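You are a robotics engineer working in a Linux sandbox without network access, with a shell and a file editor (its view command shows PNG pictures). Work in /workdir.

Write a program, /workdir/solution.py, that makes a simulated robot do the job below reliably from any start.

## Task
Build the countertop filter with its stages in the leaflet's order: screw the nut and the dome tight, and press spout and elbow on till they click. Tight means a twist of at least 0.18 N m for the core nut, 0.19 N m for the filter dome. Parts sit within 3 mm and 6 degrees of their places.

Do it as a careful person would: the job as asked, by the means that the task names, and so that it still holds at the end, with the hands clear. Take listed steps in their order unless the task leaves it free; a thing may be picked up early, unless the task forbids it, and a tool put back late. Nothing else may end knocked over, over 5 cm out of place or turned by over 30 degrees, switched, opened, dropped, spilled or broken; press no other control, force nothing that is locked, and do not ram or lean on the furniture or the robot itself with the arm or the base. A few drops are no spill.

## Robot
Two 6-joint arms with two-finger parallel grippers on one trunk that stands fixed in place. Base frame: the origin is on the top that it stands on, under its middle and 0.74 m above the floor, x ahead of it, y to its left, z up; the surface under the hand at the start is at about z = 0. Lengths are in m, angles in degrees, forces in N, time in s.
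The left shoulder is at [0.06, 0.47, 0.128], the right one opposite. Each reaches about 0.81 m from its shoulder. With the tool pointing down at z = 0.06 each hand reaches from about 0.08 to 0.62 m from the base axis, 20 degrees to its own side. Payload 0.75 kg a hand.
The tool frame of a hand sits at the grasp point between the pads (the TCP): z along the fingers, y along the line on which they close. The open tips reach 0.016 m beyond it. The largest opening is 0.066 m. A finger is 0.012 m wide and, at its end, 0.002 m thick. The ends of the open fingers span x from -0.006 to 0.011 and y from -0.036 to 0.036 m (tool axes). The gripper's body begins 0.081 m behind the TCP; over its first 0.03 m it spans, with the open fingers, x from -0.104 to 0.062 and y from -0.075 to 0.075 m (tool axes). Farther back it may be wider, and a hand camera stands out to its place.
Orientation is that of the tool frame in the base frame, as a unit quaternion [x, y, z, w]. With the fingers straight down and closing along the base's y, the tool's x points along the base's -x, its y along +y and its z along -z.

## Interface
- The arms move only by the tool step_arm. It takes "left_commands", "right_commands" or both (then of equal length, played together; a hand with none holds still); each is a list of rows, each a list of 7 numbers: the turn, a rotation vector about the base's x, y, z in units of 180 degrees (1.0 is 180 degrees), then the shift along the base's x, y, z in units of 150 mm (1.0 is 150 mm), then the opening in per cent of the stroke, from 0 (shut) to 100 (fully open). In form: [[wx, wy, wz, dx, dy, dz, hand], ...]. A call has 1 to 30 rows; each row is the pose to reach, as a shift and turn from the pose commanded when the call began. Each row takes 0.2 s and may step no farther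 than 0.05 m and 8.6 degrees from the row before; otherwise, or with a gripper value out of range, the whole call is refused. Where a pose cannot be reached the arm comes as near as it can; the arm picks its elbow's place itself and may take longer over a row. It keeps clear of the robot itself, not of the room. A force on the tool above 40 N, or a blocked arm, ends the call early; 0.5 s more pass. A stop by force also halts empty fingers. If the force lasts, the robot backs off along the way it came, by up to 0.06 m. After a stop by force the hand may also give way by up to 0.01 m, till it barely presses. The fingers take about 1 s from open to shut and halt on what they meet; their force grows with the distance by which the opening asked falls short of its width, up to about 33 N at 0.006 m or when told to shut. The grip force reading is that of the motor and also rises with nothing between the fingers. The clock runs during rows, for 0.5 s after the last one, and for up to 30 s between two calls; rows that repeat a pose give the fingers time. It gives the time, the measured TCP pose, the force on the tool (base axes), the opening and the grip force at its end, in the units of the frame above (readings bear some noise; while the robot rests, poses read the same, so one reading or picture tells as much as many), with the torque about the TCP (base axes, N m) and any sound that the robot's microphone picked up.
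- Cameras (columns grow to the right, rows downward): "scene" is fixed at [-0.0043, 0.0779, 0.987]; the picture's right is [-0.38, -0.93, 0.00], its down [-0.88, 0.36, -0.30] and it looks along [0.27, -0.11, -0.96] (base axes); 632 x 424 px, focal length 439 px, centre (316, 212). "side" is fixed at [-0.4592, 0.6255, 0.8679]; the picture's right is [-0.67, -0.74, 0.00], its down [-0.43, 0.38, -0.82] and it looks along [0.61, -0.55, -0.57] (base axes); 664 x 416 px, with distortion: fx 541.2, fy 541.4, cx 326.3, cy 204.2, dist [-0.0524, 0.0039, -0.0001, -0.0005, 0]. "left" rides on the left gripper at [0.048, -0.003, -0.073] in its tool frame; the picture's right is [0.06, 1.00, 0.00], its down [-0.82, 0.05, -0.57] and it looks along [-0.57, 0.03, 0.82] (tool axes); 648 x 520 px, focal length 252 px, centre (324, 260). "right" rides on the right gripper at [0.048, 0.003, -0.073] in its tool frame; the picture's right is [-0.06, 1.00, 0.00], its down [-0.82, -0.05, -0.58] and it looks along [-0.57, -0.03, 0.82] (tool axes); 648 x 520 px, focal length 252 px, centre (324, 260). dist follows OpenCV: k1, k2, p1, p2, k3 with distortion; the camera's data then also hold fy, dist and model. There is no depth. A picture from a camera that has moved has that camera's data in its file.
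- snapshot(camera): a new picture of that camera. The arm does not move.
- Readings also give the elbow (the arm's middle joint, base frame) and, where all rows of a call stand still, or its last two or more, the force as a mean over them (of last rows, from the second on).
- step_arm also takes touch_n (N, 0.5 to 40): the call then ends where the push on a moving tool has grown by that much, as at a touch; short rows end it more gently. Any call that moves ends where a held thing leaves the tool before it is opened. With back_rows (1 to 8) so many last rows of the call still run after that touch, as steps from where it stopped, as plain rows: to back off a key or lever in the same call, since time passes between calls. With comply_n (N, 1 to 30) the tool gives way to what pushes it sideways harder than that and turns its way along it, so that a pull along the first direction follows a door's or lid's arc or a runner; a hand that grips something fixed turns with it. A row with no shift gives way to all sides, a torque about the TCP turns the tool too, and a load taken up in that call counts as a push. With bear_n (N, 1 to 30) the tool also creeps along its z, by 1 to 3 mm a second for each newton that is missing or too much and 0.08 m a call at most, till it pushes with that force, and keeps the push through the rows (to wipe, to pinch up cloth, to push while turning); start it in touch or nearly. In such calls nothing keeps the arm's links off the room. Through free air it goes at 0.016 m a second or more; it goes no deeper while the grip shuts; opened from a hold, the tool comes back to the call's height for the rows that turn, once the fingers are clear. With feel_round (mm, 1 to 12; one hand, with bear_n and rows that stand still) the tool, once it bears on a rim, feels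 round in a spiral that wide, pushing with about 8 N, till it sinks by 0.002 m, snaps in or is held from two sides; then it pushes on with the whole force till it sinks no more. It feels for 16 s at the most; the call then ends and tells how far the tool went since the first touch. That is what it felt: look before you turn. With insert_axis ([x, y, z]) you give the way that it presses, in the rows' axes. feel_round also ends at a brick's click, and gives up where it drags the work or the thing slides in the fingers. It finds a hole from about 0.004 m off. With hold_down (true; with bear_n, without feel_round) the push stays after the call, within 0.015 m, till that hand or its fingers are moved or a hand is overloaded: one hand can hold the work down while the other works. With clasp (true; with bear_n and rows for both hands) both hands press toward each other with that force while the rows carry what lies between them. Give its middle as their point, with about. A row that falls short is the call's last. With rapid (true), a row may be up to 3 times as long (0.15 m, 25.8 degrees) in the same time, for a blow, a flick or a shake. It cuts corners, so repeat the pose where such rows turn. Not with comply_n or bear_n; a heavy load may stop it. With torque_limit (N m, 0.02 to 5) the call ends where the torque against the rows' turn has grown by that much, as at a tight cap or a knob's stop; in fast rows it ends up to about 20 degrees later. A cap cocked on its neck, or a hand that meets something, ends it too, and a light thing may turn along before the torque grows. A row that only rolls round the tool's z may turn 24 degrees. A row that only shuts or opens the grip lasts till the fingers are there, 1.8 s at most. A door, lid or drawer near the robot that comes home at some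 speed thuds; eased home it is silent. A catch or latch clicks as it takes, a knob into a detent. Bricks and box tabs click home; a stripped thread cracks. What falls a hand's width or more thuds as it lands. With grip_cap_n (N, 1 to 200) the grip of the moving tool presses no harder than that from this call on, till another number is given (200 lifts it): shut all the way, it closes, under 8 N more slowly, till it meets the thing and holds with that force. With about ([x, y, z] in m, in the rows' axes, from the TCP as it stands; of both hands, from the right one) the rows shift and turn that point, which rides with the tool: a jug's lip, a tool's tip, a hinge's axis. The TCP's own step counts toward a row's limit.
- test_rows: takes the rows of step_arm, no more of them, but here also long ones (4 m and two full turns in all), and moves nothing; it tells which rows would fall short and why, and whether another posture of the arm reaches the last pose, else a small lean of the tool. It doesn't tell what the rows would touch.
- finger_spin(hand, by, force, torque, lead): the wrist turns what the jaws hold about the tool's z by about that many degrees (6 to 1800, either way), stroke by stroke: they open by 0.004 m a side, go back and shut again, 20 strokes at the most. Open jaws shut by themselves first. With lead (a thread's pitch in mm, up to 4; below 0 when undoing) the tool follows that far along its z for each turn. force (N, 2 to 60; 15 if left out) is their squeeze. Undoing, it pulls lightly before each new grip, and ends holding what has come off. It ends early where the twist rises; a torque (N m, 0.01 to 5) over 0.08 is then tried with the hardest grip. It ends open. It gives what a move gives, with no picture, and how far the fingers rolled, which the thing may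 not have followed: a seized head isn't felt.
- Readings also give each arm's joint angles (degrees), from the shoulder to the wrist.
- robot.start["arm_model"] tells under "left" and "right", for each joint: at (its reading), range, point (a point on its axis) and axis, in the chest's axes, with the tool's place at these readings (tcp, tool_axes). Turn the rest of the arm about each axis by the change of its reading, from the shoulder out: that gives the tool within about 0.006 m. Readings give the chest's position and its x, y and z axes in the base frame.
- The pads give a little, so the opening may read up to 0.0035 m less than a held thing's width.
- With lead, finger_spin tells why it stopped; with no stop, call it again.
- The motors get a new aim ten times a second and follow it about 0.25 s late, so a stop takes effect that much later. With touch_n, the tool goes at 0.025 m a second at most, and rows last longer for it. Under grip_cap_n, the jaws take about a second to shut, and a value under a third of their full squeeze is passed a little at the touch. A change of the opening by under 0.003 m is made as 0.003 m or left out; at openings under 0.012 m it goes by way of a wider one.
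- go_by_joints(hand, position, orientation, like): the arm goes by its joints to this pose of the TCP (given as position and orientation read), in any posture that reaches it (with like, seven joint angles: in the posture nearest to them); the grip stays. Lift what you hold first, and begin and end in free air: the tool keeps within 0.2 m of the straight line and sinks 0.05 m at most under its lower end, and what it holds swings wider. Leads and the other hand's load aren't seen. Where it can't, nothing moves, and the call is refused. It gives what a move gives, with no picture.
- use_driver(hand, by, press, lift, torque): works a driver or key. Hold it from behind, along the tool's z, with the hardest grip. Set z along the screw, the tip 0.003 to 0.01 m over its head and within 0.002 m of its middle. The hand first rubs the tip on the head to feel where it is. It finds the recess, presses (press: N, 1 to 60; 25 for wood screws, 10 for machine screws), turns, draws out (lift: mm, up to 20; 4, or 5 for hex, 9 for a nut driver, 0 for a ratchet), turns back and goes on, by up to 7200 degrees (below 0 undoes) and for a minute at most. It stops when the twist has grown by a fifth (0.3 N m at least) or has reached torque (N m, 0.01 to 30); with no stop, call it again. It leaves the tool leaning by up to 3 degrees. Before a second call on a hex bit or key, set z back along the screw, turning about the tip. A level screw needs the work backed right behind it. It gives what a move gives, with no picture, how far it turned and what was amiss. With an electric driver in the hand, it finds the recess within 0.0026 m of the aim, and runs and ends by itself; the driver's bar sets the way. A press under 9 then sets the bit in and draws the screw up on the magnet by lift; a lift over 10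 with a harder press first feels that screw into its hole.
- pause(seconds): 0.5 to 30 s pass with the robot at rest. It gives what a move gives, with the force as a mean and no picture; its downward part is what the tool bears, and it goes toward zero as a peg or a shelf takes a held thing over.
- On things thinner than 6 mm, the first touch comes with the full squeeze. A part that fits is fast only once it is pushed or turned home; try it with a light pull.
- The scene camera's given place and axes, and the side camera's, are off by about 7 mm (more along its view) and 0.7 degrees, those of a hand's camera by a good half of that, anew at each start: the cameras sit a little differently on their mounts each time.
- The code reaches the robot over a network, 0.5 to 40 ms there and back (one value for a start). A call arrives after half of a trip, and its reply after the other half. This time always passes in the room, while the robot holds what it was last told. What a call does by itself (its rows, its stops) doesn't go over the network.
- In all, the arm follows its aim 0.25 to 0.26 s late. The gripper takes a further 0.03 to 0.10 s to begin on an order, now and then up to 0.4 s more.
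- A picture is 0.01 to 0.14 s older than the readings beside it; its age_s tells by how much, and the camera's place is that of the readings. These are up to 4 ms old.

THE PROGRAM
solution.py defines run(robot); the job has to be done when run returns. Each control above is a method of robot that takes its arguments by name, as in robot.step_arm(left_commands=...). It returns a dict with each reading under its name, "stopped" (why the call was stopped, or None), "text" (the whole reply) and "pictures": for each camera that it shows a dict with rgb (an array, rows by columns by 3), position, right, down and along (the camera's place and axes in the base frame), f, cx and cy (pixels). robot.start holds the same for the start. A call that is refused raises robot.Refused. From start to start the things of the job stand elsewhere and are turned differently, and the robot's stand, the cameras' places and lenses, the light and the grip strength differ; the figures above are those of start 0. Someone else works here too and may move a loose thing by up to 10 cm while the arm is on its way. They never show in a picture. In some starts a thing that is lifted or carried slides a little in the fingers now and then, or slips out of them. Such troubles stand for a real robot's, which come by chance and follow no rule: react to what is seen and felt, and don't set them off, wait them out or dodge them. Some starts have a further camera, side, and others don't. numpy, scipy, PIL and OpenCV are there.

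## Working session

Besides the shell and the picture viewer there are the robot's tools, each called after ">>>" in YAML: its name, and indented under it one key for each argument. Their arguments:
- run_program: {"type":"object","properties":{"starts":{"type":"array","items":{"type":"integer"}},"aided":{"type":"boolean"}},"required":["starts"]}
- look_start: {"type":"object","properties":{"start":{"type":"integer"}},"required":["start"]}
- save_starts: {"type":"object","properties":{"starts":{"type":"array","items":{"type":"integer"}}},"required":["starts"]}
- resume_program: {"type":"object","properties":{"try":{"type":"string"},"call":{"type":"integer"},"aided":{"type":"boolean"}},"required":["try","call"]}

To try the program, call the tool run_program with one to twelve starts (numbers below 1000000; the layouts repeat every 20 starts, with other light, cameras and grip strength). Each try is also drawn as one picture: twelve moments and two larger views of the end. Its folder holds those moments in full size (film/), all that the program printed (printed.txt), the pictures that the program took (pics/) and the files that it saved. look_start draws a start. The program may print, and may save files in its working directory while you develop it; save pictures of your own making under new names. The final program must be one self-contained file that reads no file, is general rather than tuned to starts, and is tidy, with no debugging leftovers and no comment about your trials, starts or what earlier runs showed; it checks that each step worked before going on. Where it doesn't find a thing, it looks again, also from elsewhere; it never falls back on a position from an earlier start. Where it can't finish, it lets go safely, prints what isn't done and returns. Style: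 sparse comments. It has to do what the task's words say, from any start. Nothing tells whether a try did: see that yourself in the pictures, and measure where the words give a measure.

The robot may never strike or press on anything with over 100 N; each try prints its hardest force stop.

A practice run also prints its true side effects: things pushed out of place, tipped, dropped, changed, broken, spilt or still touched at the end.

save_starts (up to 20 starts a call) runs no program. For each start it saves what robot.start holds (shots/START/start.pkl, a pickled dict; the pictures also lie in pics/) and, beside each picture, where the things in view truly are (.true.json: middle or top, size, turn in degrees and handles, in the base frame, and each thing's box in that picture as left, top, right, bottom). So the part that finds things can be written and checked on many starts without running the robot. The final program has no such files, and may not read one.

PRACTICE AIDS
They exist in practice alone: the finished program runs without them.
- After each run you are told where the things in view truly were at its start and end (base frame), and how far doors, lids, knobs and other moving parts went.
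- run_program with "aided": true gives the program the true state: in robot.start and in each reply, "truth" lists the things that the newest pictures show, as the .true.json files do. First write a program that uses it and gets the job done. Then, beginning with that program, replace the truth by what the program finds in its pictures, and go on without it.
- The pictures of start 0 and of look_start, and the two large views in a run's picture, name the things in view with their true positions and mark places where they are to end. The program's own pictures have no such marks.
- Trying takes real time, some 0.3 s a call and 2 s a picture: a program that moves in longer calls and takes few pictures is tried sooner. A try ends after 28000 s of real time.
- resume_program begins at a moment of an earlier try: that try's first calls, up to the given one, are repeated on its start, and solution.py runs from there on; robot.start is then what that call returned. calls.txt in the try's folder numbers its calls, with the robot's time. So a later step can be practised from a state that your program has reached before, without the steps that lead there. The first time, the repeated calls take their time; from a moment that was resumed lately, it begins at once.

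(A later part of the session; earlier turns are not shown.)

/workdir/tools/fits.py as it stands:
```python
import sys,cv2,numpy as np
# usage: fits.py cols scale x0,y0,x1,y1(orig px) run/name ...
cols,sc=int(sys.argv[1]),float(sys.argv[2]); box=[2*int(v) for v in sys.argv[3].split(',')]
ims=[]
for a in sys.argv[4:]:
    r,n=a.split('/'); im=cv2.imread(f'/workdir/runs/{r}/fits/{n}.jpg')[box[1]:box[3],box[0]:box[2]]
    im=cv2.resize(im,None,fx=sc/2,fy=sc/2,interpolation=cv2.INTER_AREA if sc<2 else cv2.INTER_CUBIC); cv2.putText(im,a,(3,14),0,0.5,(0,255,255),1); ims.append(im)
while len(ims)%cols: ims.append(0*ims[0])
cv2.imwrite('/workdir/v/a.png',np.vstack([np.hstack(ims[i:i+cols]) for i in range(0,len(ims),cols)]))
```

```bash
cd /workdir && cat src/8* src/9*
```

```text
SHOULDER = 0.148

# Where the arm cannot put a plug on the right way round, it may put it on turned by so much, at this cost.
ASKEW, ASKEW_COST = np.array([0, 20, -20, 40, -40]), np.array([0, 4, 4, 5, 5])

# Where a seat may truly be, about the place at which it is seen.
SPOTS = 0.0005 * np.mgrid[-7:8, -7:8, 0:1].reshape(3, -1).T


def bell(offsets, width):
    return np.exp(-0.5 * (offsets ** 2).sum(-1) / width ** 2)


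class Handling(Scene):
    """Takes parts up and brings them to the base."""

    def cost_at_seat(self, arm, part, holds):
        return self.cost(arm, self.base @ part.seat @ holds, part.width + 0.01, part, part.entry + 0.015 - part.level)

    def plan(self, arm, part):
        """The grasp that suits both the part's place and its seat."""
        holds = part.grasps
        if self.places[part][2, 3] < 0.008:
            holds = frame(np.maximum(0.0005 - transform(holds, TIP)[..., 2:], 0) * Z) @ holds
        cost = self.cost(arm, self.places[part] @ holds, part.width + 0.02, part, 0.05) + part.penalty
        if part.round:
            cost += self.cost_at_seat(arm, part, holds).min(1, keepdims=True)
        else:
            cost += (self.cost_at_seat(arm, part, turned(Z, ASKEW) @ holds[:, None]) + ASKEW_COST).min(1)
        log('plan', part.name, np.array(np.unravel_index(cost.argmin(), cost.shape)), part.penalty.flat[cost.argmin()], cost.min())  #D
        if cost.min() > 20:
            raise Trouble(f'there is no room to grasp the {part.name}')
        self.firm = not part.penalty.flat[cost.argmin()]
        return holds.reshape(-1, 4, 4)[cost.argmin()]

    def pick(self, arm, part):
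        self.inspect(arm, part)
        if part is SPOUT:
            self.see_spout(arm)
        shape, sigma = SOCKETED if part is SPOUT else part.shape, spread((1, 1, 4 if part is ELBOW else 0.01), 3)
        for _ in range(4):
            guess, hold = self.places[part], self.plan(arm, part)
            arm.opening = min(part.width + 0.022, FULL_OPENING)
            hover = max(0.022, part.height + 0.008 - transform(hold, TIP)[2])
            self.travel(arm, guess @ (hold @ frame(-0.05 * Z) if part is SPOUT else raised(hold, hover)))
            view = arm.look()
            fit = locate(view, shape, guess, sigma, 3 * sigma)
            note(part.name, view, fit, 'moved', 1000 * gap(guess, fit.pose)[3:])  #D
            if fit.quality < 0.55:
                raise Trouble(f'the {part.name} is not where it was')
            self.places[part] = fit.pose if part is SPOUT else levelled(fit.pose)
            if np.linalg.norm(gap(guess, fit.pose)[3:]) < 0.006:
                break
        if part is not SPOUT:
            arm.settle(self.places[part] @ raised(hold, hover - 0.008), 0.001, 0.004)
        self.taken_from = self.places[part]
        self.close_on(arm, part, hold)
        arm.move(raised(arm.tool, 0.045 if part is SPOUT else 0.025), 0.01, rest=0)
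        if part is SPOUT:
            self.fixtures += placed(SOCKET.solids, self.taken_from)

    def close_on(self, arm, part, hold):
        goal = self.where(part) @ hold
        self.shunned.append(goal)
        if part is SPOUT:
            arm.settle(goal @ frame(-0.04 * Z), 0.0015, 0.004)
            arm.move(goal @ frame(-0.006 * Z), 0.012)
        if arm.lower(goal, 6) > 0.004:
            raise Trouble(f'the fingers are held up above the {part.name}')
        arm.settle(goal, 0.001, 0.002, 1)
        arm.grip(0, part.squeeze)
        if part is SPOUT and arm.width > part.width + 0.003:
            arm.grip(part.width + 0.02)
            arm.move(raised(arm.tool, 0.003), 0.002)
            arm.grip(0, part.squeeze)
        log('gripped', 1000 * arm.width, arm.reply[arm.side + '_gripper_force'])  #D
        if not self.grips(arm, part):
            raise Trouble(f'the fingers did not close on the {part.name}')
        self.held, self.grasp = part, inverse(arm.tool) @ self.where(part)
        if not part.round:
            self.taken = self.grasp = squared(self.grasp @ part.tube) @ inverse(part.tube)
        self.shunned.pop()
        (self.mounted if part in self.mounted else self.places).pop(part)

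    def grips(self, arm, part):
        return arm.opening == 0 and -0.005 < arm.width - part.width < 0.003

    def over(self, level, yaw=0.0):
        """The tool pose that holds the part over its seat at this height, turned by yaw."""
        return raised(self.base @ self.held.seat @ self.hold(yaw), level - self.held.level)

    def hold(self, yaw):
        """The tool's pose at the seat. For a round part, yaw is that of the hand in the room."""
        tool = inverse(self.grasp)
        return turned(Z, yaw - (facing(tool) + heading(self.base[:, 0]) if self.held.round else 0)) @ tool

    def misplaced(self, arm):
        """How far the held part is beside its seat's axis, how high it is above the base, and how much it leans."""
        pose = inverse(self.base) @ arm.tool @ self.grasp
        return np.linalg.norm(pose[:2, 3] - self.held.seat[:2, 3]), pose[2, 3], angle(pose[:3, 2], Z)

    def see_both(self, arm):
        if not self.grips(arm, self.held):
            raise Trouble(f'the {self.held.name} has slipped out of the fingers')
        view = arm.look()
        self.see_held(arm, view)
        self.see_base(view, self.misplaced(arm)[1])
        log('   misplaced', np.array(self.misplaced(arm)) * [1000, 1000, 1])  #D

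    def centre(self, arm, level, yaw, within):
        for _ in range(4):
            arm.settle(self.over(level, yaw), min(within, 0.0008), 0.002)
            self.see_both(arm)
            aside, _, lean = self.misplaced(arm)
            if aside < within and lean < 1.5:
                break

    def approach(self, arm, within):
        """Brings the held part just above what it goes over. Returns the yaw at which it does so."""
        part = self.held
        yaws, extra = (ALL_ROUND, 0) if part.round else (ASKEW, ASKEW_COST)
        yaw = yaws[(self.cost_at_seat(arm, part, self.hold(yaws)) + extra).argmin()]
        tool = self.over(part.entry + 0.015, yaw)
        away = rotate(tool, arm.mount[:3, 3]) if part.round else rotate(self.base, part.seat[:3, 3])
        shares = np.array([1, 0.7, 0.4, 0])
        tools = frame(np.outer(shares, (0.05 if part is DOME else 0.02) * unit(away * FLAT))) @ tool
        self.travel(arm, tools[(self.cost(arm, tools, part.width, part) - 2 * shares).argmin()])
        self.see_both(arm)
        self.centre(arm, part.entry + 0.006, yaw, within)
        checkpoint(self, part.name + ' above', yaw=yaw)  #D
        return yaw

    def thread(self, arm, level, yaw, most, near=0.0035):
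        """Lowers the held part to this height. If held up, it is lifted and tried at the likeliest spot left."""
        part = self.held
        odds, shift = bell(SPOTS, 0.0007 + 0.005 * part.height), ORIGIN
        for tries in range(7):
            if (left := arm.lower(frame(shift) @ self.over(level, yaw), most + tries / 2, 0.004, near)) < near:
                self.base = frame(shift) @ self.base
                return
            missed = ((arm.touch @ self.grasp)[:3, 3] - transform(self.base, part.seat[:3, 3])) * FLAT
            odds *= 1 - 0.9 * bell(SPOTS - missed, 0.0008)
            shift = SPOTS[(bell(SPOTS[:, None] - SPOTS, 0.001) @ odds).argmax()]
            log('   missed', 1000 * missed[:2], 'next', 1000 * shift[:2])  #D
            arm.ease()
            arm.move(raised(arm.tool, 0.006), 0.003)
            if part is not DOME:  # The stages behind its glass would mislead the camera.
                self.see_both(arm)
            arm.settle(frame(shift) @ self.over(level + left + 0.006, yaw), 0.0008, 0.002)
        raise Trouble(f'the {part.name} is held up above its seat')

    def release(self, arm, play=0.012):
        arm.ease()
        part, self.held = self.held, None
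        self.mounted[part] = inverse(self.base) @ arm.tool @ self.grasp
        arm.grip(min(part.width + play, FULL_OPENING))

    def put_back(self, arm, insist=False):
        """Sets the held part down where it came from, unless the pin there keeps it from standing."""
        part, tool = self.held, self.taken_from @ inverse(self.grasp)
        self.travel(arm, raised(tool, 0.04))
        for _ in range(5):
            arm.settle(raised(tool, 0.032 if part is SPOUT else 0.022))
            down = arm.lower(raised(tool, -0.001), 4, 0.005) < 0.005
            arm.ease()
            if down:
                break
        if not (down or insist):
            return arm.move(raised(tool, 0.04), 0.01)
        self.held, self.places[part] = None, self.taken_from
        arm.grip(min(part.width + 0.02, FULL_OPENING))
        self.back_off(arm)

    def back_off(self, arm):
        """Draws the hand back along its fingers; at the end of its reach, less far or leaning."""
        for lean, share in itertools.product((0, -10, -20), (1, 0.8, 0.6)):
            tool = arm.tool @ turned(Y, lean) @ frame(-share * BACK_OFF * Z)
            if arm.solve(tool, arm.joints)[1] > 0:
                return arm.move(tool, 0.015)

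    def come_to(self, arms, part, holds, opening):
        """Brings the best placed arm in front of a part that is on the base. Returns it and its hold."""
        holds = holds.reshape(-1, 4, 4)
        poses = np.array([self.where(part), self.base @ part.seat])[:, None]
        costs = [self.cost(arm, poses @ holds, opening, part, BACK_OFF).max(0) for arm in arms]
        chosen, best = np.unravel_index(np.argmin(costs + np.arange(len(arms))[:, None]), np.shape(costs))
        log('come to', part.name, arms[chosen].side, np.min(costs, 1))  #D
        if costs[chosen][best] > 20:
            raise Trouble(f'there is no room to get at the {part.name}')
        arm = self.take_turn(arms[chosen])
        arm.opening = max(opening, 0.03)
        self.travel(arm, self.where(part) @ holds[best] @ frame(-BACK_OFF * Z))
        self.see_seated(arm.look(), part)
        return arm, holds[best]

    def take_turn(self, arm):
        """Gets the other arm out of the way, and this one ready."""
        self.park(next(other for other in self.arms.values() if other is not arm))
        if not arm.calibrated:
            self.calibrate(arm)
        return arm

    def lift_off(self, arm):
        """Lifts a part well clear of the base. One that is nearly home, or would lift the base too, is left on it."""
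        part, (aside, level, _) = self.held, self.misplaced(arm)
        if aside < 0.004 and level < (SHOULDER - 0.004 if part is SEAL else part.level + 0.007):
            self.release(arm, 0.02)
            self.back_off(arm)
        elif aside < 0.03 and level < part.entry + 0.03:
            tools = raised(arm.tool, part.entry - level + np.array([0.04, 0.03, 0.02, 0.012])[:, None])
            arm.move(tools[np.argmax(arm.solve(tools, arm.joints)[1] > 0)], 0.01)

    def withdraw(self):
        """Gets the hands clear after a step went wrong."""
        for arm in self.arms.values():
            arm.ease()
            if self.held and self.grips(arm, self.held):
                self.lift_off(arm)
                continue
            if self.held and arm.opening == 0:
                if self.misplaced(arm)[0] < 0.01:
                    self.mounted[self.held] = self.held.seat
                self.held = None
            if self.clearance(arm.tool, hand_points(arm.width)) < 0.02:
                arm.grip(min(max(arm.width + 0.012, 0.03), FULL_OPENING))
                self.back_off(arm)


SNUG, TIGHT = 0.12, 0.26
STROKE = 165
ATTEMPTS = 6


class Job(Handling):
    """Each part is put on, and then made fast."""

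    def slide_on(self, arm, part):
        yaw = self.approach(arm, 0.0012)
        self.thread(arm, max(SHOULDER - 0.008, part.level), yaw, 7)
        arm.lower(self.over(part.level - 0.0005, yaw), 12, 0.025)
        self.release(arm)
        self.back_off(arm)
        self.see_seated(arm.look(), part)

    def push_on(self, arm, part):
        """The seal is a snug fit. It tips in the fingers if it is pushed before it has entered."""
        yaw = self.approach(arm, 0.0012)
        self.centre(arm, SHOULDER + 0.006, yaw, 0.001)
        self.thread(arm, SHOULDER - 0.003, yaw, 3.5, 0.0016)
        entered = arm.lower(self.over(SHOULDER - 0.014, yaw), 17, 0.006) < 0.003
        entered &= not DEV.get('early')  #D
        if entered:
            arm.lower(self.over(part.level, yaw), 19, 0.018, 0.011)
        self.release(arm)
        self.back_off(arm)
        self.see_seated(arm.look(), part)

    def press_down(self, arm, part):
        """Presses on a disc with a fingertip on either side of the core till it is seated.

        Pressed off its middle, it tips and jams, so the aim shifts towards the side that has stayed high.
        """
        yaw = facing(arm.tool)
        ahead, aim = rotate(turned(Z, yaw), X), -0.001
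        lowest, stalls = np.inf, 0
        while (level := self.mounted[part][2, 3]) > part.level + 0.002:
            lowest, stalls = (level, 0) if level < lowest - 0.002 else (lowest, stalls + 1)
            if stalls > 3:
                raise Trouble(f'the {part.name} does not go down')
            aim = np.clip(aim - 0.006 * self.where(part)[:3, 2] @ ahead, -0.005, 0.003)
            tool = pointing(self.base[:3, 3] + aim * ahead, yaw, 38) @ frame(-TIP)
            log('   press', 1000 * level, 'lean %.1f' % np.degrees(self.where(part)[:3, 2] @ ahead), 'aim', 1000 * aim)  #D
            arm.settle(raised(tool, level + part.height + 0.009), 0.001)
            arm.grip(0.022)
            arm.lower(raised(tool, part.level + part.height - 0.004), 26 + 2 * stalls, 0.012, 0 if stalls else 0.0045)
            self.mounted[part] = frame((transform(arm.tool, TIP)[2] - self.base[2, 3] - part.height) * Z)
            arm.ease()
            arm.opening = 0.05
            self.back_off(arm)
            self.see_seated(arm.look(), part)

    def set_nut(self, arm, part):
        self.thread(arm, part.level + 0.006, self.approach(arm, 0.001), 5)
        self.release(arm, 0.028)

    def set_dome(self, arm, part):
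        yaw = self.approach(arm, 0.001)
        self.thread(arm, SHOULDER - 0.014, yaw, 6)
        arm.lower(self.over(BOSS_TOP + 0.008, yaw), 5, 0.016)
        self.thread(arm, part.level + 0.005, yaw, 6)
        self.release(arm)

    def on_axis(self, arm, part):
        """The pose in which the hand holds the nut or the dome, and rolls about its axis."""
        return pointing(self.where(part)[:3, 3] + part.turning * Z, facing(arm.tool), 0) @ frame(arm.offset * FLAT)

    def headroom(self, arm, part):
        """How far the hand can rise from there, up to where the fingers are well clear of the part."""
        rises = np.linspace(0, part.height + 0.026 - part.turning, 9)
        return rises[arm.solve(raised(self.on_axis(arm, part), rises[:, None]))[1] > 3].max(initial=-1)

    def rise(self, arm, part):
        arm.settle(raised(self.on_axis(arm, part), max(self.headroom(arm, part), 0)), 0.0015, 0.004, 1)

    def straddle(self, arm, part):
        """Lowers the open fingers to either side of the part, and sees that they stay there when the arm relaxes."""
        for _ in range(3):
            self.rise(arm, part)
            goal = self.on_axis(arm, part)
            if arm.lower(goal, 7) < 0.004:
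                arm.settle(goal, 0.001, 0.002, 0.8)
                arm.relax()
                if (np.abs(gap(arm.tool, goal)[3:]) < 0.003).all():
                    return
            log('   straddle again', 1000 * gap(arm.tool, goal)[3:])  #D
            arm.ease()
        raise Trouble(f'the fingers do not get round the {part.name}')

    def turn(self, arm, part, to, step, twist):
        """One stroke clockwise, pushing down so that the base stays put. Returns whether the twist stopped it."""
        opening = arm.opening
        self.straddle(arm, part)
        arm.grip(0)
        tell(arm, 'grip')  #D
        if not self.grips(arm, part):
            raise Trouble(f'the fingers did not close on the {part.name}')
        arm.move(arm.tool, push=12 if twist == TIGHT else 9)
        tell(arm, 'push')  #D
        stopped = arm.roll(to, step, torque_limit=twist)
        tell(arm, 'turned')  #D
        arm.relax()
        arm.grip(opening)
        truly(self.robot, arm.side, part.name, 'filter base')  #D
        return 'torque' in (stopped or '')

    def tighten(self, arm, part):
        """Turns in long strokes till the part seats, then slowly up to the twist. The hand turns back above it."""
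        if self.headroom(left := self.arms['left'], part) > self.headroom(arm, part):
            self.back_off(arm)
            arm, _ = self.come_to([left], part, part.grasps, min(part.width + 0.028, FULL_OPENING))
        snug = tight = False
        for _ in range(18):
            above = self.see_seated(arm.look(), part)
            self.rise(arm, part)
            snug, tight = snug and above < 0.002, tight and above < 0.002
            if tight or not snug or arm.spin > STROKE - 40:
                arm.relax()
                arm.roll(0 if tight or snug else -STROKE)
            if tight:
                return self.back_off(arm)
            if snug:
                checkpoint(self, part.name + ' snug')  #D
                snug = tight = self.turn(arm, part, arm.spin + 40, 2, TIGHT)
            else:
                snug = self.turn(arm, part, STROKE, 11.5 if above < part.pitch + 0.001 else 23, SNUG)
        raise Trouble(f'the {part.name} does not get tight')

    def plug_on(self, arm, part):
        """The click locks a plug's turn, and the held spout's hook is out of sight: it is left loose at first."""
        yaw = self.approach(arm, 0.001)
        self.thread(arm, part.level + 0.002, yaw, 4)
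        grasp = self.grasp
        self.see_both(arm)
        truly(self.robot, arm.side, part.name, 'filter base')  #D
        _, level, lean = self.misplaced(arm)
        if level > part.level + 0.009 or lean > 18:
            raise Trouble(f'the {part.name} is not on its nipple')
        self.grasp = grasp
        self.set_plug(arm, part, part is ELBOW and self.firm and not yaw)

    def clicked(self):
        return any(arm.clicked for arm in self.arms.values())

    def set_plug(self, arm, part, press):
        if press and not self.clicked():
            arm.lower(self.over(part.level - 0.008), 32, 0.004, 0)
        self.release(arm, 0.02 if part is SPOUT else 0.012)
        self.mounted[part] = upright(part.seat[:3, 3], heading(self.mounted[part][:, 0]))
        self.back_off(arm)
        truly(self.robot, arm.side, part.name, 'filter base')  #D
        self.see_seated(arm.look(), part)
        if self.clearance(arm.tool, hand_points(arm.width)) < 0.015:
            self.back_off(arm)

    def press_top(self, arms, part):
        """Presses with both fingertips, set apart so that the part doesn't turn under them."""
        arm, hold = self.come_to(arms, part, ON_TOP, 0.006)
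        arm.grip(0.006)
        arm.settle(raised(self.where(part) @ hold, 0.006), 0.001)
        arm.lower(raised(self.base @ part.seat @ hold, -0.006), 32, 0.004, 0)
        arm.ease()
        arm.opening = 0.04
        self.back_off(arm)
        truly(self.robot, arm.side, part.name, 'filter base')  #D
        self.see_seated(arm.look(), part)
        return arm

    def press_home(self, arm, part):
        """Turns a loose plug the right way and presses it till it clicks, with either hand."""
        arms = [arm, self.arms['left']]
        for tries in range(4):
            if part is SPOUT:
                self.see_spout(arm)
            askew = abs(heading(self.mounted[part][:, 0]))
            log('askew', askew)  #D
            checkpoint(self, part.name + ' loose')  #D
            if self.clicked():
                if askew > 6:
                    print(f'The {part.name} has clicked, but is turned by {askew:.0f} degrees.')
            elif part is ELBOW and askew < 2.5 + tries / 2:
                arm = self.press_top(arms, part)
            else:
                arm, hold = self.come_to(arms, part, BY_FOOT if part is SPOUT else part.grasps, part.width + 0.02)
                self.close_on(arm, part, hold)
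                arm.settle(self.over(self.misplaced(arm)[1]), 0.001, 0.002)
                self.set_plug(arm, part, part is SPOUT and askew < 12)
            if self.clicked():
                return
        raise Trouble(f'the {part.name} does not click')

    def recover(self, arm, part, attempt):
        """Finds out where things are after a step went wrong."""
        self.withdraw()
        if self.held and attempt == 3 and part is not SPOUT:
            self.put_back(arm)
        self.survey()
        in_doubt = not self.held and (part in self.mounted or part.round and attempt > 2)
        if in_doubt and arm.calibrated and not self.clicked():
            self.seek(arm, part)

    def install(self, part):
        arm = self.arms['left' if part in (SEAL, *STAGES) else 'right']
        put_on, make_fast = {
            SEAL: (self.push_on, self.press_down),
            NUT: (self.set_nut, self.tighten), DOME: (self.set_dome, self.tighten),
            SPOUT: (self.plug_on, self.press_home), ELBOW: (self.plug_on, self.press_home),
        }.get(part, (self.slide_on, self.press_down))
        self.shunned = []
        for hand in self.arms.values():
            hand.clicked = False
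        for attempt in range(ATTEMPTS):
            try:
                if attempt:
                    self.recover(arm, part, attempt)
                self.take_turn(arm)
                if arm.side == 'right' and SPOUT not in (*self.places, *self.mounted, self.held):
                    self.see_spout(arm)
                if part not in self.mounted:
                    if not self.held:
                        checkpoint(self, part.name)  #D
                        self.pick(arm, part)
                    put_on(arm, part)
                elif part.round:
                    self.come_to([arm], part, part.grasps, min(part.width + 0.028, FULL_OPENING))
                make_fast(arm, part)
                self.mounted[part] = part.seat
                return self.built.append(part)
            except Trouble as trouble:
                log('TROUBLE', trouble)  #D
                reason = trouble
        raise reason

    def leave(self):
        """Sets down what is still held, and takes both hands away."""
        for _ in range(2):
            try:
                if len(self.built) < len(PARTS):
                    self.withdraw()
                for arm in self.arms.values():
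                    if self.held and self.grips(arm, self.held):
                        self.put_back(arm, insist=True)
                    self.park(arm)
                return
            except Trouble as trouble:
                print(f'While taking the hands away: {trouble}.')


def run(robot):
    job = Job(robot)
    try:
        job.survey()
        for part in PARTS:
            job.install(part)
    except Trouble as trouble:
        print('Not done:', ', '.join(part.name for part in PARTS if part not in job.built), f'({trouble}).')
    job.leave()
```

```bash
cd /workdir && cat src/3* src/6*
```

```text
class View:
    """One picture, with the pose of its camera (x right, y down, z along) and its colour cast."""

    def __init__(self, picture, cast=ORIGIN):
        axes = np.c_[picture['right'], picture['down'], picture['along']]
        self.place = frame(picture['position'], Rotation.from_matrix(axes).as_matrix())
        self.focal, self.centre = picture['f'], np.array([picture['cx'], picture['cy']]) - 0.5
        self.image = cv2.GaussianBlur(picture['rgb'].astype(np.float32), (0, 0), 0.7)
        red, green, blue = np.moveaxis(np.log(cv2.GaussianBlur(self.image, (0, 0), 1.0) + 10), 2, 0)
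        self.tones, self.cast = np.dstack([red - green, blue - green, green]), cast
        self.free = np.zeros(self.image.shape[:2], bool)
        self.free[4:-4, 4:-4] = True
        self.cache = {}

    def pixels(self, points):
        """Projects points that are given in the camera's own frame."""
        return points[..., :2] / np.maximum(points[..., 2:], 1e-3) * self.focal + self.centre

    def project(self, points):
        return self.pixels(transform(inverse(self.place), points))

    def index(self, pixels):
        rows, columns = self.free.shape
        return (np.clip(pixels[..., 1] + 0.5, 0, rows - 1).astype(int),
                np.clip(pixels[..., 0] + 0.5, 0, columns - 1).astype(int))

    def cover(self, points, margin=3):
        """Leaves out the part of the picture that lies behind the hull of these points."""
        mask = np.zeros(self.free.shape, np.uint8)
        hull = cv2.convexHull(np.clip(self.project(points), -5000, 5000).astype(np.int32))
        cv2.fillConvexPoly(mask, hull, 1)
        self.free &= cv2.dilate(mask, np.ones((2 * margin + 1,) * 2, np.uint8)) == 0

    def edge_field(self, blur):
        """Edge strength (0 to 1) times the unit number at twice the angle of the edge's normal."""
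        if blur not in self.cache:
            smooth = cv2.GaussianBlur(self.image, (0, 0), blur)
            slope = cv2.Sobel(smooth, cv2.CV_32F, 1, 0) + 1j * cv2.Sobel(smooth, cv2.CV_32F, 0, 1)
            field = (slope ** 2).sum(2) * (blur * 0.31 / (smooth.mean(2) + 25)) ** 2
            self.cache[blur] = (field / (np.abs(field) + 0.02)).astype(np.complex64)
        return self.cache[blur]

    def likeness(self, colour):
        if (key := (colour, *self.cast)) not in self.cache:
            mean, tolerance = np.float32(COLOURS[colour])
            off = (self.tones - mean - np.float32(self.cast)) / tolerance
            self.cache[key] = 1 / (1 + (off ** 2).sum(2) / 6) ** 3
        return self.cache[key]

    def cast_on(self, base):
        """The colour cast, measured on the white of the filter base at this pose."""
        tones = self.tones[self.index(self.project(transform(base, BASE.spots['white'][:, :3])))]
        return np.median(tones, axis=0) - COLOURS['white'][0]


def outline(edges, local):
    """Edge points, normals of their planes of sight and visibility, in the camera's frame."""
    points = transform(local, edges[:, :3])
    across = unit(np.cross(points, rotate(local, edges[:, 3:6])))
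    sight = unit(points)
    shows = points[..., 2] > 0.015
    for normal in (edges[:, 6:9], edges[:, 9:12]):
        shows &= (rotate(local, normal) * sight).sum(-1) < 0.96 - np.linalg.norm(normal, axis=1)
    sine = np.minimum(edges[:, 12:] / np.linalg.norm(points, axis=-1, keepdims=True), 0.9)
    return points + edges[:, 12:] * (across * np.sqrt(1 - sine ** 2) - sight * sine), across, shows


def hidden(points, eye, solids):
    steps = np.r_[0.002:0.02:0.002, 0.02:0.16:0.004][:, None, None]
    samples = points + steps * unit(eye - points)
    behind = np.zeros(len(points), bool)
    for a, b, radius in solids:
        axis = unit(b - a)
        along = (samples - a) @ axis
        aside = np.linalg.norm(samples - a - along[..., None] * axis, axis=-1)
        behind |= ((along > 3e-4) & (along < np.linalg.norm(b - a) - 3e-4) & (aside < radius - 6e-4)).any(0)
    return behind


def colour_match(view, shape, poses):
    local = (inverse(view.place) @ poses).astype(np.float32)
    total = np.ones(len(poses))
    for colour, spots in shape.spots.items():
        points = transform(local, spots[:, :3])
        at = view.index(view.pixels(points))
        seen = ((rotate(local, spots[:, 3:]) * unit(points)).sum(-1) < -0.15) & view.free[at]
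        total *= ((view.likeness(colour)[at] * seen).sum(1) + 0.25) / (seen.sum(1) + 1)
    return total ** (1 / max(len(shape.spots), 1))


def edge_match(view, edges, poses, blur):
    scores = []
    for chunk in np.array_split(poses, 1 + len(poses) * len(edges) // 200000):
        points, across, shows = outline(edges.astype(np.float32), (inverse(view.place) @ chunk).astype(np.float32))
        at = view.index(view.pixels(points))
        normal = unit(across[..., :2])
        agree = (view.edge_field(blur)[at] * (normal[..., 0] - 1j * normal[..., 1]) ** 2).real
        seen = shows & view.free[at]
        scores.append((agree * seen).sum(1) / np.maximum(seen.sum(1), 0.5 * shows.sum(1) + 1))
    return np.maximum(np.concatenate(scores), 0)


def match(view, shape, poses, size, samples=100):
    """How well each of the poses fits the picture, overlooking errors of about this size."""
    shown = outline(shape.edges, inverse(view.place) @ poses[::1 + len(poses) // 12])[2].any(0)
    edges = np.random.default_rng(0).permutation(shape.edges[shown])[:samples]
    away = np.linalg.norm(poses[:, :3, 3].mean(0) - view.place[:3, 3])
    blur = float(np.clip(np.round(size * view.focal / away), 1, 5))
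    colour, scores = colour_match(view, shape, poses), np.zeros(len(poses))
    likely = colour >= 0.35 * colour.max()
    scores[likely] = edge_match(view, edges, poses[likely], blur) * colour[likely]
    return scores


def search(view, shape, guess, sigma, count):
    """Likely poses about a guess, by random sampling in rounds that narrow down."""
    random = np.random.default_rng(0)
    changes, likely = np.zeros((1, 6)), []
    for scale, size in ((1, 0.002), (0.4, 0.0013), (0.15, 0.0007)):
        trials = changes[random.integers(len(changes), size=count)] + scale * random.normal(size=(count, 6))
        trials = np.r_[changes, trials]
        scores = match(view, shape, nudge(guess, trials * sigma), size) * np.exp(-0.01 * (trials ** 2).sum(1))
        changes = trials[np.argsort(-scores)[:8]]
        likely = [*changes[:1 if likely else 3], *likely]
    return nudge(guess, np.array(likely) * sigma)


def nearest_edges(view, pixels, normals, width):
    """Offsets along the normals to the most likely edges, and those edges' contrast."""
    steps = np.arange(-width - 1.5, width + 1.6, 0.5)
    profile = 0
    for aside in (-1, 0, 1):
        grid = pixels[:, None] + steps[:, None] * normals[:, None] + aside * normals[:, None, ::-1] * [1, -1]
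        profile += cv2.remap(view.image, grid.astype(np.float32), None, cv2.INTER_CUBIC,
                             borderMode=cv2.BORDER_REPLICATE) / 3
    slope = np.linalg.norm(profile[:, 2:] - profile[:, :-2], axis=2) / (profile.mean((1, 2))[:, None] + 25)
    before, here, after, steps = slope[:, :-2], slope[:, 1:-1], slope[:, 2:], steps[2:-2]
    merit = ((here >= before) & (here > after)) * np.sqrt(here) * np.exp(-0.5 * (steps / width) ** 2)
    best = np.arange(len(pixels)), merit.argmax(1)
    bend = np.minimum(before[best] - 2 * here[best] + after[best], -1e-9)
    offsets = steps[best[1]] + np.clip(0.25 * (before[best] - after[best]) / bend, -0.5, 0.5)
    return offsets, here[best] * (merit[best] > 0)


FEW_EDGES = 40


class Fit:
    """A pose drawn onto the edges in a picture; quality is the share of edges that were found."""

    def __init__(self, view, shape, start, sigma, prior):
        self.pose, self.quality, self.colour, self.count = start, 0.0, 0.0, 0
        for width in (5, 3, 2, 2):
            if not (measured := self.measure(view, shape, width)):
                return
            slopes, offsets, weights = measured
            slopes, change = slopes * sigma, np.zeros(6)
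            for k in range(6):
                scale = max(0.4, 0.5 * width * 0.7 ** k)
                robust = weights / (1 + ((offsets - slopes @ change) / scale) ** 2) ** 2 / 0.36
                normal = slopes.T @ (slopes * robust[:, None]) + np.eye(6)
                change = np.linalg.solve(normal, slopes.T @ (robust * offsets) + gap(self.pose, prior) / sigma)
            self.pose = nudge(self.pose, change * sigma)
        self.count = max(len(offsets), FEW_EDGES)
        self.quality = np.sum((np.abs(offsets - slopes @ change) < 1.0) & (weights > 0.08)) / self.count
        self.information = normal / np.outer(sigma, sigma)
        self.colour = colour_match(view, shape, self.pose[None])[0]

    def measure(self, view, shape, width):
        local = inverse(view.place) @ self.pose
        points, across, seen = outline(shape.edges, local)
        pixels = view.pixels(points)
        seen &= view.free[view.index(pixels)]
        seen[seen] = ~hidden(transform(inverse(local), points[seen]), inverse(local)[:3, 3], shape.solids)
        if not seen.any():
            return None
        points, across = points[seen], across[seen]
        offsets, contrast = nearest_edges(view, pixels[seen], unit(across[:, :2]), width)
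        gain = view.focal / points[:, 2] / np.linalg.norm(across[:, :2], axis=1)
        pull = rotate(view.place, across * gain[:, None])
        arms = transform(view.place, points) - self.pose[:3, 3]
        self.marks = getattr(self, 'marks', {}); self.marks[id(view)] = pixels[seen], offsets, contrast  #D
        fine = 1 / np.hypot(1, 1.5 * shape.roughness * gain)
        return np.c_[np.cross(arms, pull), pull] * fine[:, None], offsets * fine, np.clip(contrast / 0.12, 0, 1) ** 2


def best_of(fits):
    return max(fits, key=lambda fit: fit.quality)


def refine(view, shape, guess, sigma, count=1500, slack=1):
    starts = [*search(view, shape, guess, sigma, count), guess]
    return best_of(Fit(view, shape, start, slack * sigma, guess) for start in starts)


def locate(view, shape, guess, near, far, slack=1):
    """The fit near a guess or, if that is poor and there is a clearly better one, farther from it."""
    fit = refine(view, shape, guess, near, 1500, slack)
    if fit.quality < 0.7:
        other = refine(view, shape, guess, far, 8000, slack)
        if other.quality > max(fit.quality + 0.1, 0.7 * (fit.quality > 0.45)):
            log('   (wide search, near had %.2f)' % fit.quality)  #D
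            return other
    return fit


def in_any_light(view, find):
    """The fits that find() gives; while all are poor, also those for a warmer, cooler or darker picture."""
    known, fits = view.cast, []
    for cast in ORIGIN, WARM, -WARM, DARK, 2 * WARM, -2 * WARM:
        view.cast = known + cast
        fits += find()
        if any(fit.quality > 0.6 for fit in fits):
            break
    view.cast = known
    return fits


def scan(view, shape, low, high, height, yaws, step, keep=1):
    """The best upright poses, well apart, of a thing that stands in this rectangle."""
    xs, ys = np.meshgrid(np.arange(low[0], high[0], step), np.arange(low[1], high[1], step))
    places = np.c_[xs.ravel(), ys.ravel(), np.full(xs.size, height)]
    middle = shape.edges[:, :3].mean(0)[2] * Z
    places = places[view.free[view.index(view.project(places + middle))]]
    if not len(places):
        return []
    poses = np.concatenate([upright(places, yaw) for yaw in yaws])
    if shape.spots:
        colour = np.concatenate([colour_match(view, shape, c) for c in np.array_split(poses, 1 + len(poses) // 20000)])
        poses = poses[np.argsort(-colour)[:20000]]
    scores = match(view, shape, poses, step / 2, 110)
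    found = []
    while len(found) < keep and scores.max() > 0:
        best = poses[scores.argmax()]
        found.append(best)
        scores[np.linalg.norm(poses[:, :3, 3] - best[:3, 3], axis=1) < 0.02] = 0
    return found


BACK_OFF = 0.045


def levelled(pose):
    return upright(pose[:3, 3], heading(pose[:, 0]))


def mask(view, solids):
    for a, b, radius in solids:
        view.cover(np.concatenate([end + radius * spokes(unit(b - a), 16) for end in (a, b)]))


class Bench:
    """What is where on the table, and how the arms get about among it.

    places: the loose parts' poses. mounted: those of the parts on the base, in its frame.
    built: the parts that are finished. grasp: the held part's pose in the tool frame; taken: as it was before the
    fine corrections, which would add up where the picture tells little. far: the x at which the leaflet begins.
    shunned: tool poses that have not worked out. cast: the scene camera's colour cast.
    """

    def __init__(self, robot):
        self.robot = robot
        self.arms = {side: Arm(robot, side) for side in ('left', 'right')}
        self.base, self.places, self.mounted, self.built = None, {}, {}, []
        self.held, self.grasp, self.taken, self.taken_from, self.firm = None, None, None, None, False
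        self.fixtures = TRUNK + [solid for arm in self.arms.values()
                                 for solid in placed(PEDESTAL, frame(arm.shoulder * FLAT))]
        self.far, self.shunned, self.cast = 0.45, [], ORIGIN

    def where(self, part):
        return self.base @ self.mounted[part] if part in self.mounted else self.places[part]

    def obstacles(self, without=None):
        solids = list(self.fixtures)
        if self.base is not None:
            solids += placed(BASE_BULK, self.base)
        for part in (*self.places, *self.mounted):
            if part is not without:
                solids += placed(part.bulk, self.where(part))
        return solids

    def clearance(self, tools, points, without=None):
        """How far points on the hand keep from things, the table, the wall and the leaflet that leans behind."""
        points = transform(tools, points)
        height = points[..., 2]
        behind = np.maximum(self.far + 0.4 * height - points[..., 0], height - 0.28)
        room = np.min([behind, height, points[..., 1] - WALL], axis=0)
        return np.minimum(distance(points, self.obstacles(without)), room.min(-1))

    def forearm_room(self, arm, joints):
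        things = distance(arm.forearm(joints), self.obstacles()[len(self.fixtures):]) - 0.055
        return np.minimum(things, arm.elbow_room(joints) + 0.005)

    def cost(self, arm, tools, opening=FULL_OPENING, without=None, lift=0.0):
        """How awkward tool poses are; with lift, also coming down to them from so high and backing off again."""
        joints, room = arm.solve(tools)
        poses = [tools]
        if lift:
            poses += [raised(tools, lift), tools @ frame(-min(BACK_OFF, lift) * Z)]
            room = np.min([room] + [arm.solve(pose, joints)[1] for pose in poses[1:]], axis=0)
        cost = np.abs(joints[..., 3]) / 60 + np.abs(joints[..., 5]) / 200 + np.maximum(25 - room, 0) / 10
        for pose in self.shunned:
            apart = np.linalg.norm(gap(tools, pose).reshape(*cost.shape, 2, 3), axis=-1)
            cost += 3 * (apart < (0.35, 0.08)).all(-1)
        cost[(room < 2) | (self.forearm_room(arm, joints) < 0.005)] = np.inf
        for pose, wanted in zip(poses, (0.012, 0.025, 0.02)) if (room >= 2).any() else ():
            clear = self.clearance(pose[room >= 2], hand_points(opening), without)
            cost[room >= 2] += 100 * np.maximum(wanted - clear, 0) + 1000 * np.maximum(-clear, 0)
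        return cost

    def ways(self, arm, tool):
        """Paths that rise, swing over and go down to a pose."""
        start = arm.tool
        low, high = sorted((start[2, 3], tool[2, 3]))
        levels = low + np.arange(0, 0.28, 0.03)
        if self.held:
            levels = levels[np.argsort(abs(levels - high))]
        for level, slant in itertools.product(levels, (0, 1)):
            legs = []
            for end, seed in ((start, arm.joints), (tool, None)):
                rise = max(level - end[2, 3], 0) * (Z - slant * end[:3, 2] * FLAT / max(-end[2, 2], 0.5))
                shifts = np.linspace(ORIGIN, rise, 2 + int(np.linalg.norm(rise) / 0.03))
                legs.append(arm.solve(frame(shifts) @ end, seed))
            (up, room_up), (down, room_down) = legs
            if min(room_up.min(), room_down.min()) > min(room_up[0], 0) - 0.5:
                path = np.r_[up[1:], arm.swing_path(up[-1], down[-1]), down[-2::-1]]
                yield path[np.r_[np.abs(np.diff(path, axis=0)).max(1) > 1e-3, True]]

    def detour(self, arm, tool, margin, most):
        """A path round things, found by growing a tree of random moves from either end."""
        def free(a, b):
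            return margin(np.linspace(a, b, 2 * len(arm.swing_path(a, b)) + 2)[1:], most) > 0

        random, trees = np.random.default_rng(len(self.shunned)), ([[arm.joints]], [[arm.solve(tool)[0]]])
        for k in range(500 if most > 0.02 else 2000):
            own, other = trees[k % 2], trees[1 - k % 2]
            branch = own[int(len(own) * random.random() ** 0.5)]
            change = random.normal(size=6) * spread(14, 60) * random.uniform(0.2, 1)
            joints, room = arm.solve(nudge(arm.tool_at(branch[-1]), change), branch[-1])
            if room > 1 and joints[2] > min(branch[-1][2], 20) and free(branch[-1], joints):
                own.append(branch + [joints])
                nearest = other[random.integers(len(other))]
                if free(joints, nearest[-1]):
                    corners = (own[-1] + nearest[::-1])[::-1 if k % 2 else 1]
                    break
        else:
            return None
        path, here = [], 0
        while here < len(corners) - 1:
            farther = range(len(corners) - 1, here + 1, -1)
            there = next((k for k in farther if free(corners[here], corners[k])), here + 1)
            path += [*arm.swing_path(corners[here], corners[there]), corners[there]]
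            here = there

    def travel(self, arm, tool):
        """Goes to a pose by a way that keeps the arm and what it holds clear of things."""
        points = hand_points(max(arm.width, arm.opening))
        if self.held:
            points = np.r_[points, transform(self.grasp, self.held.points)]
        ends = np.array([arm.tool, tool])
        at_ends, cramped = self.clearance(ends, points), min(self.forearm_room(arm, arm.joints) - 0.002, 0)

        def margin(path, most=0.025):
            tools = arm.tool_at(path)
            away = np.linalg.norm(tools[:, None, :3, 3] - ends[:, :3, 3], axis=2)
            wanted = np.minimum(most, (at_ends - 0.004 + 0.15 * away).min(1))
            return min((self.clearance(tools, points) - wanted).min(), self.forearm_room(arm, path).min() - cramped)

        path = next((path for path in self.ways(arm, tool) if margin(path) > 0), None)
        for most in (0.025, 0.012):
            if path is None:
                log('   detour', most)  #D
                path = self.detour(arm, tool, margin, most)
        log('travel', arm.side, 1000 * tool[:3, 3], 'margin %.1f' % (1000 * margin(path) if path is not None else -99), 1000 * at_ends, None if path is None else len(path))  #D
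        if stopped := 'no clear way' if path is None else arm.follow(path):
            self.shunned.append(tool)
            raise Trouble(f'the {arm.side} arm did not get there: {stopped}')

    def park(self, arm):
        tool = pointing(arm.shoulder + [0.14, -0.01 * np.sign(arm.shoulder[1]), 0.16], 0, 0)
        if np.linalg.norm(gap(arm.tool, tool)[3:]) > 0.03:
            self.travel(arm, tool)

    def look_at(self, arm, target, side, lean, reach, roll=0, past=()):
        """Takes a picture of a target from about so many degrees to the side, and past these cylinders."""
        aside, steeper = np.mgrid[-60:61:15, 0:31:10].reshape(2, -1)
        tools = pointing(ORIGIN, heading(target - arm.shoulder) + side + aside, lean - steeper) @ turned(Z, roll)
        sight = arm.mount[:3, 3] + reach * rotate(arm.mount, unit(np.array([0, -0.42, 1])))
        tools = frame(target - rotate(tools, sight)) @ tools
        cost = self.cost(arm, tools) + np.abs(aside) / 30 + steeper / 15
        if past:
            lines = np.linspace(transform(tools, CAMERA), target - 0.06 * Z, 30, axis=1)
            cost += 100 * np.maximum(0.025 - distance(lines, past), 0)
        if cost.min() > 10:
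            raise Trouble(f'the {arm.side} arm finds no place to look from')
        self.travel(arm, tools[cost.argmin()])
        return arm.look()
```

```bash
cd /workdir && ls runs | tail -30 && python3 tools/fits.py 3 1 0,0,648,520 045_start227/509_base 045_start227/520_base 045_start227/520_held; ls -la v/a.png
```

```text
037_start50
037_start51
038_start56
038_start60
038_start63
038_start70
039_start52
039_start53
039_start54
039_start55
039_start57
039_start58
039_start59
039_start64
039_start66
039_start67
039_start76
039_start83
045_start202
045_start208
045_start217
045_start218
045_start227
045_start231
045_start235
045_start236
045_start240
045_start241
045_start244
045_start53
-rw-r--r-- 1 agent agent 1210643 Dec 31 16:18 v/a.png
```

```bash
cd /workdir && cat tools/show.sh; . tools/show.sh; grep -n "TROUBLE" runs/045_start208/*.txt | head; grep -n "TROUBLE" runs/045_start227/*.txt | head -20; grep -n TROUBLE runs/045_start241/*.txt | head -20
```

```text
show () 
{ 
    awk -v a=$2 -v b=$3 '$1>=a && $1<=b' runs/$1/log.txt | grep -v ' cpu\|dome tray' | sed 's/  */ /g; s/\[ /[/g; s/ \]/]/g' | cut -c1-${4:-160}
}
runs/045_start208/log.txt:147:108 170.0 TROUBLE the sediment stage is not where it was
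runs/045_start208/log.txt:739:663 1021.9 TROUBLE the spout is not where it was
runs/045_start208/log.txt:846:758 1218.5 TROUBLE the base is not where it was
runs/045_start227/log.txt:619:586 851.5 TROUBLE the filter dome is held up above its seat
runs/045_start227/log.txt:698:677 969.4 TROUBLE the filter dome is held up above its seat
runs/045_start227/log.txt:777:769 1088.5 TROUBLE the filter dome is held up above its seat
runs/045_start227/log.txt:908:915 1286.7 TROUBLE the filter dome is held up above its seat
runs/045_start241/log.txt:284:245 363.0 TROUBLE the stone stage is not where it was
runs/045_start241/log.txt:403:337 525.5 TROUBLE the core nut is not where it was
runs/045_start241/log.txt:416:345 545.7 TROUBLE the core nut is not where it was
runs/045_start241/log.txt:429:353 565.7 TROUBLE the core nut is not where it was
runs/045_start241/log.txt:454:367 602.4 TROUBLE the core nut is not where it was
runs/045_start241/log.txt:479:381 640.7 TROUBLE the core nut is not where it was
runs/045_start241/log.txt:504:395 678.9 TROUBLE the core nut is not where it was
```

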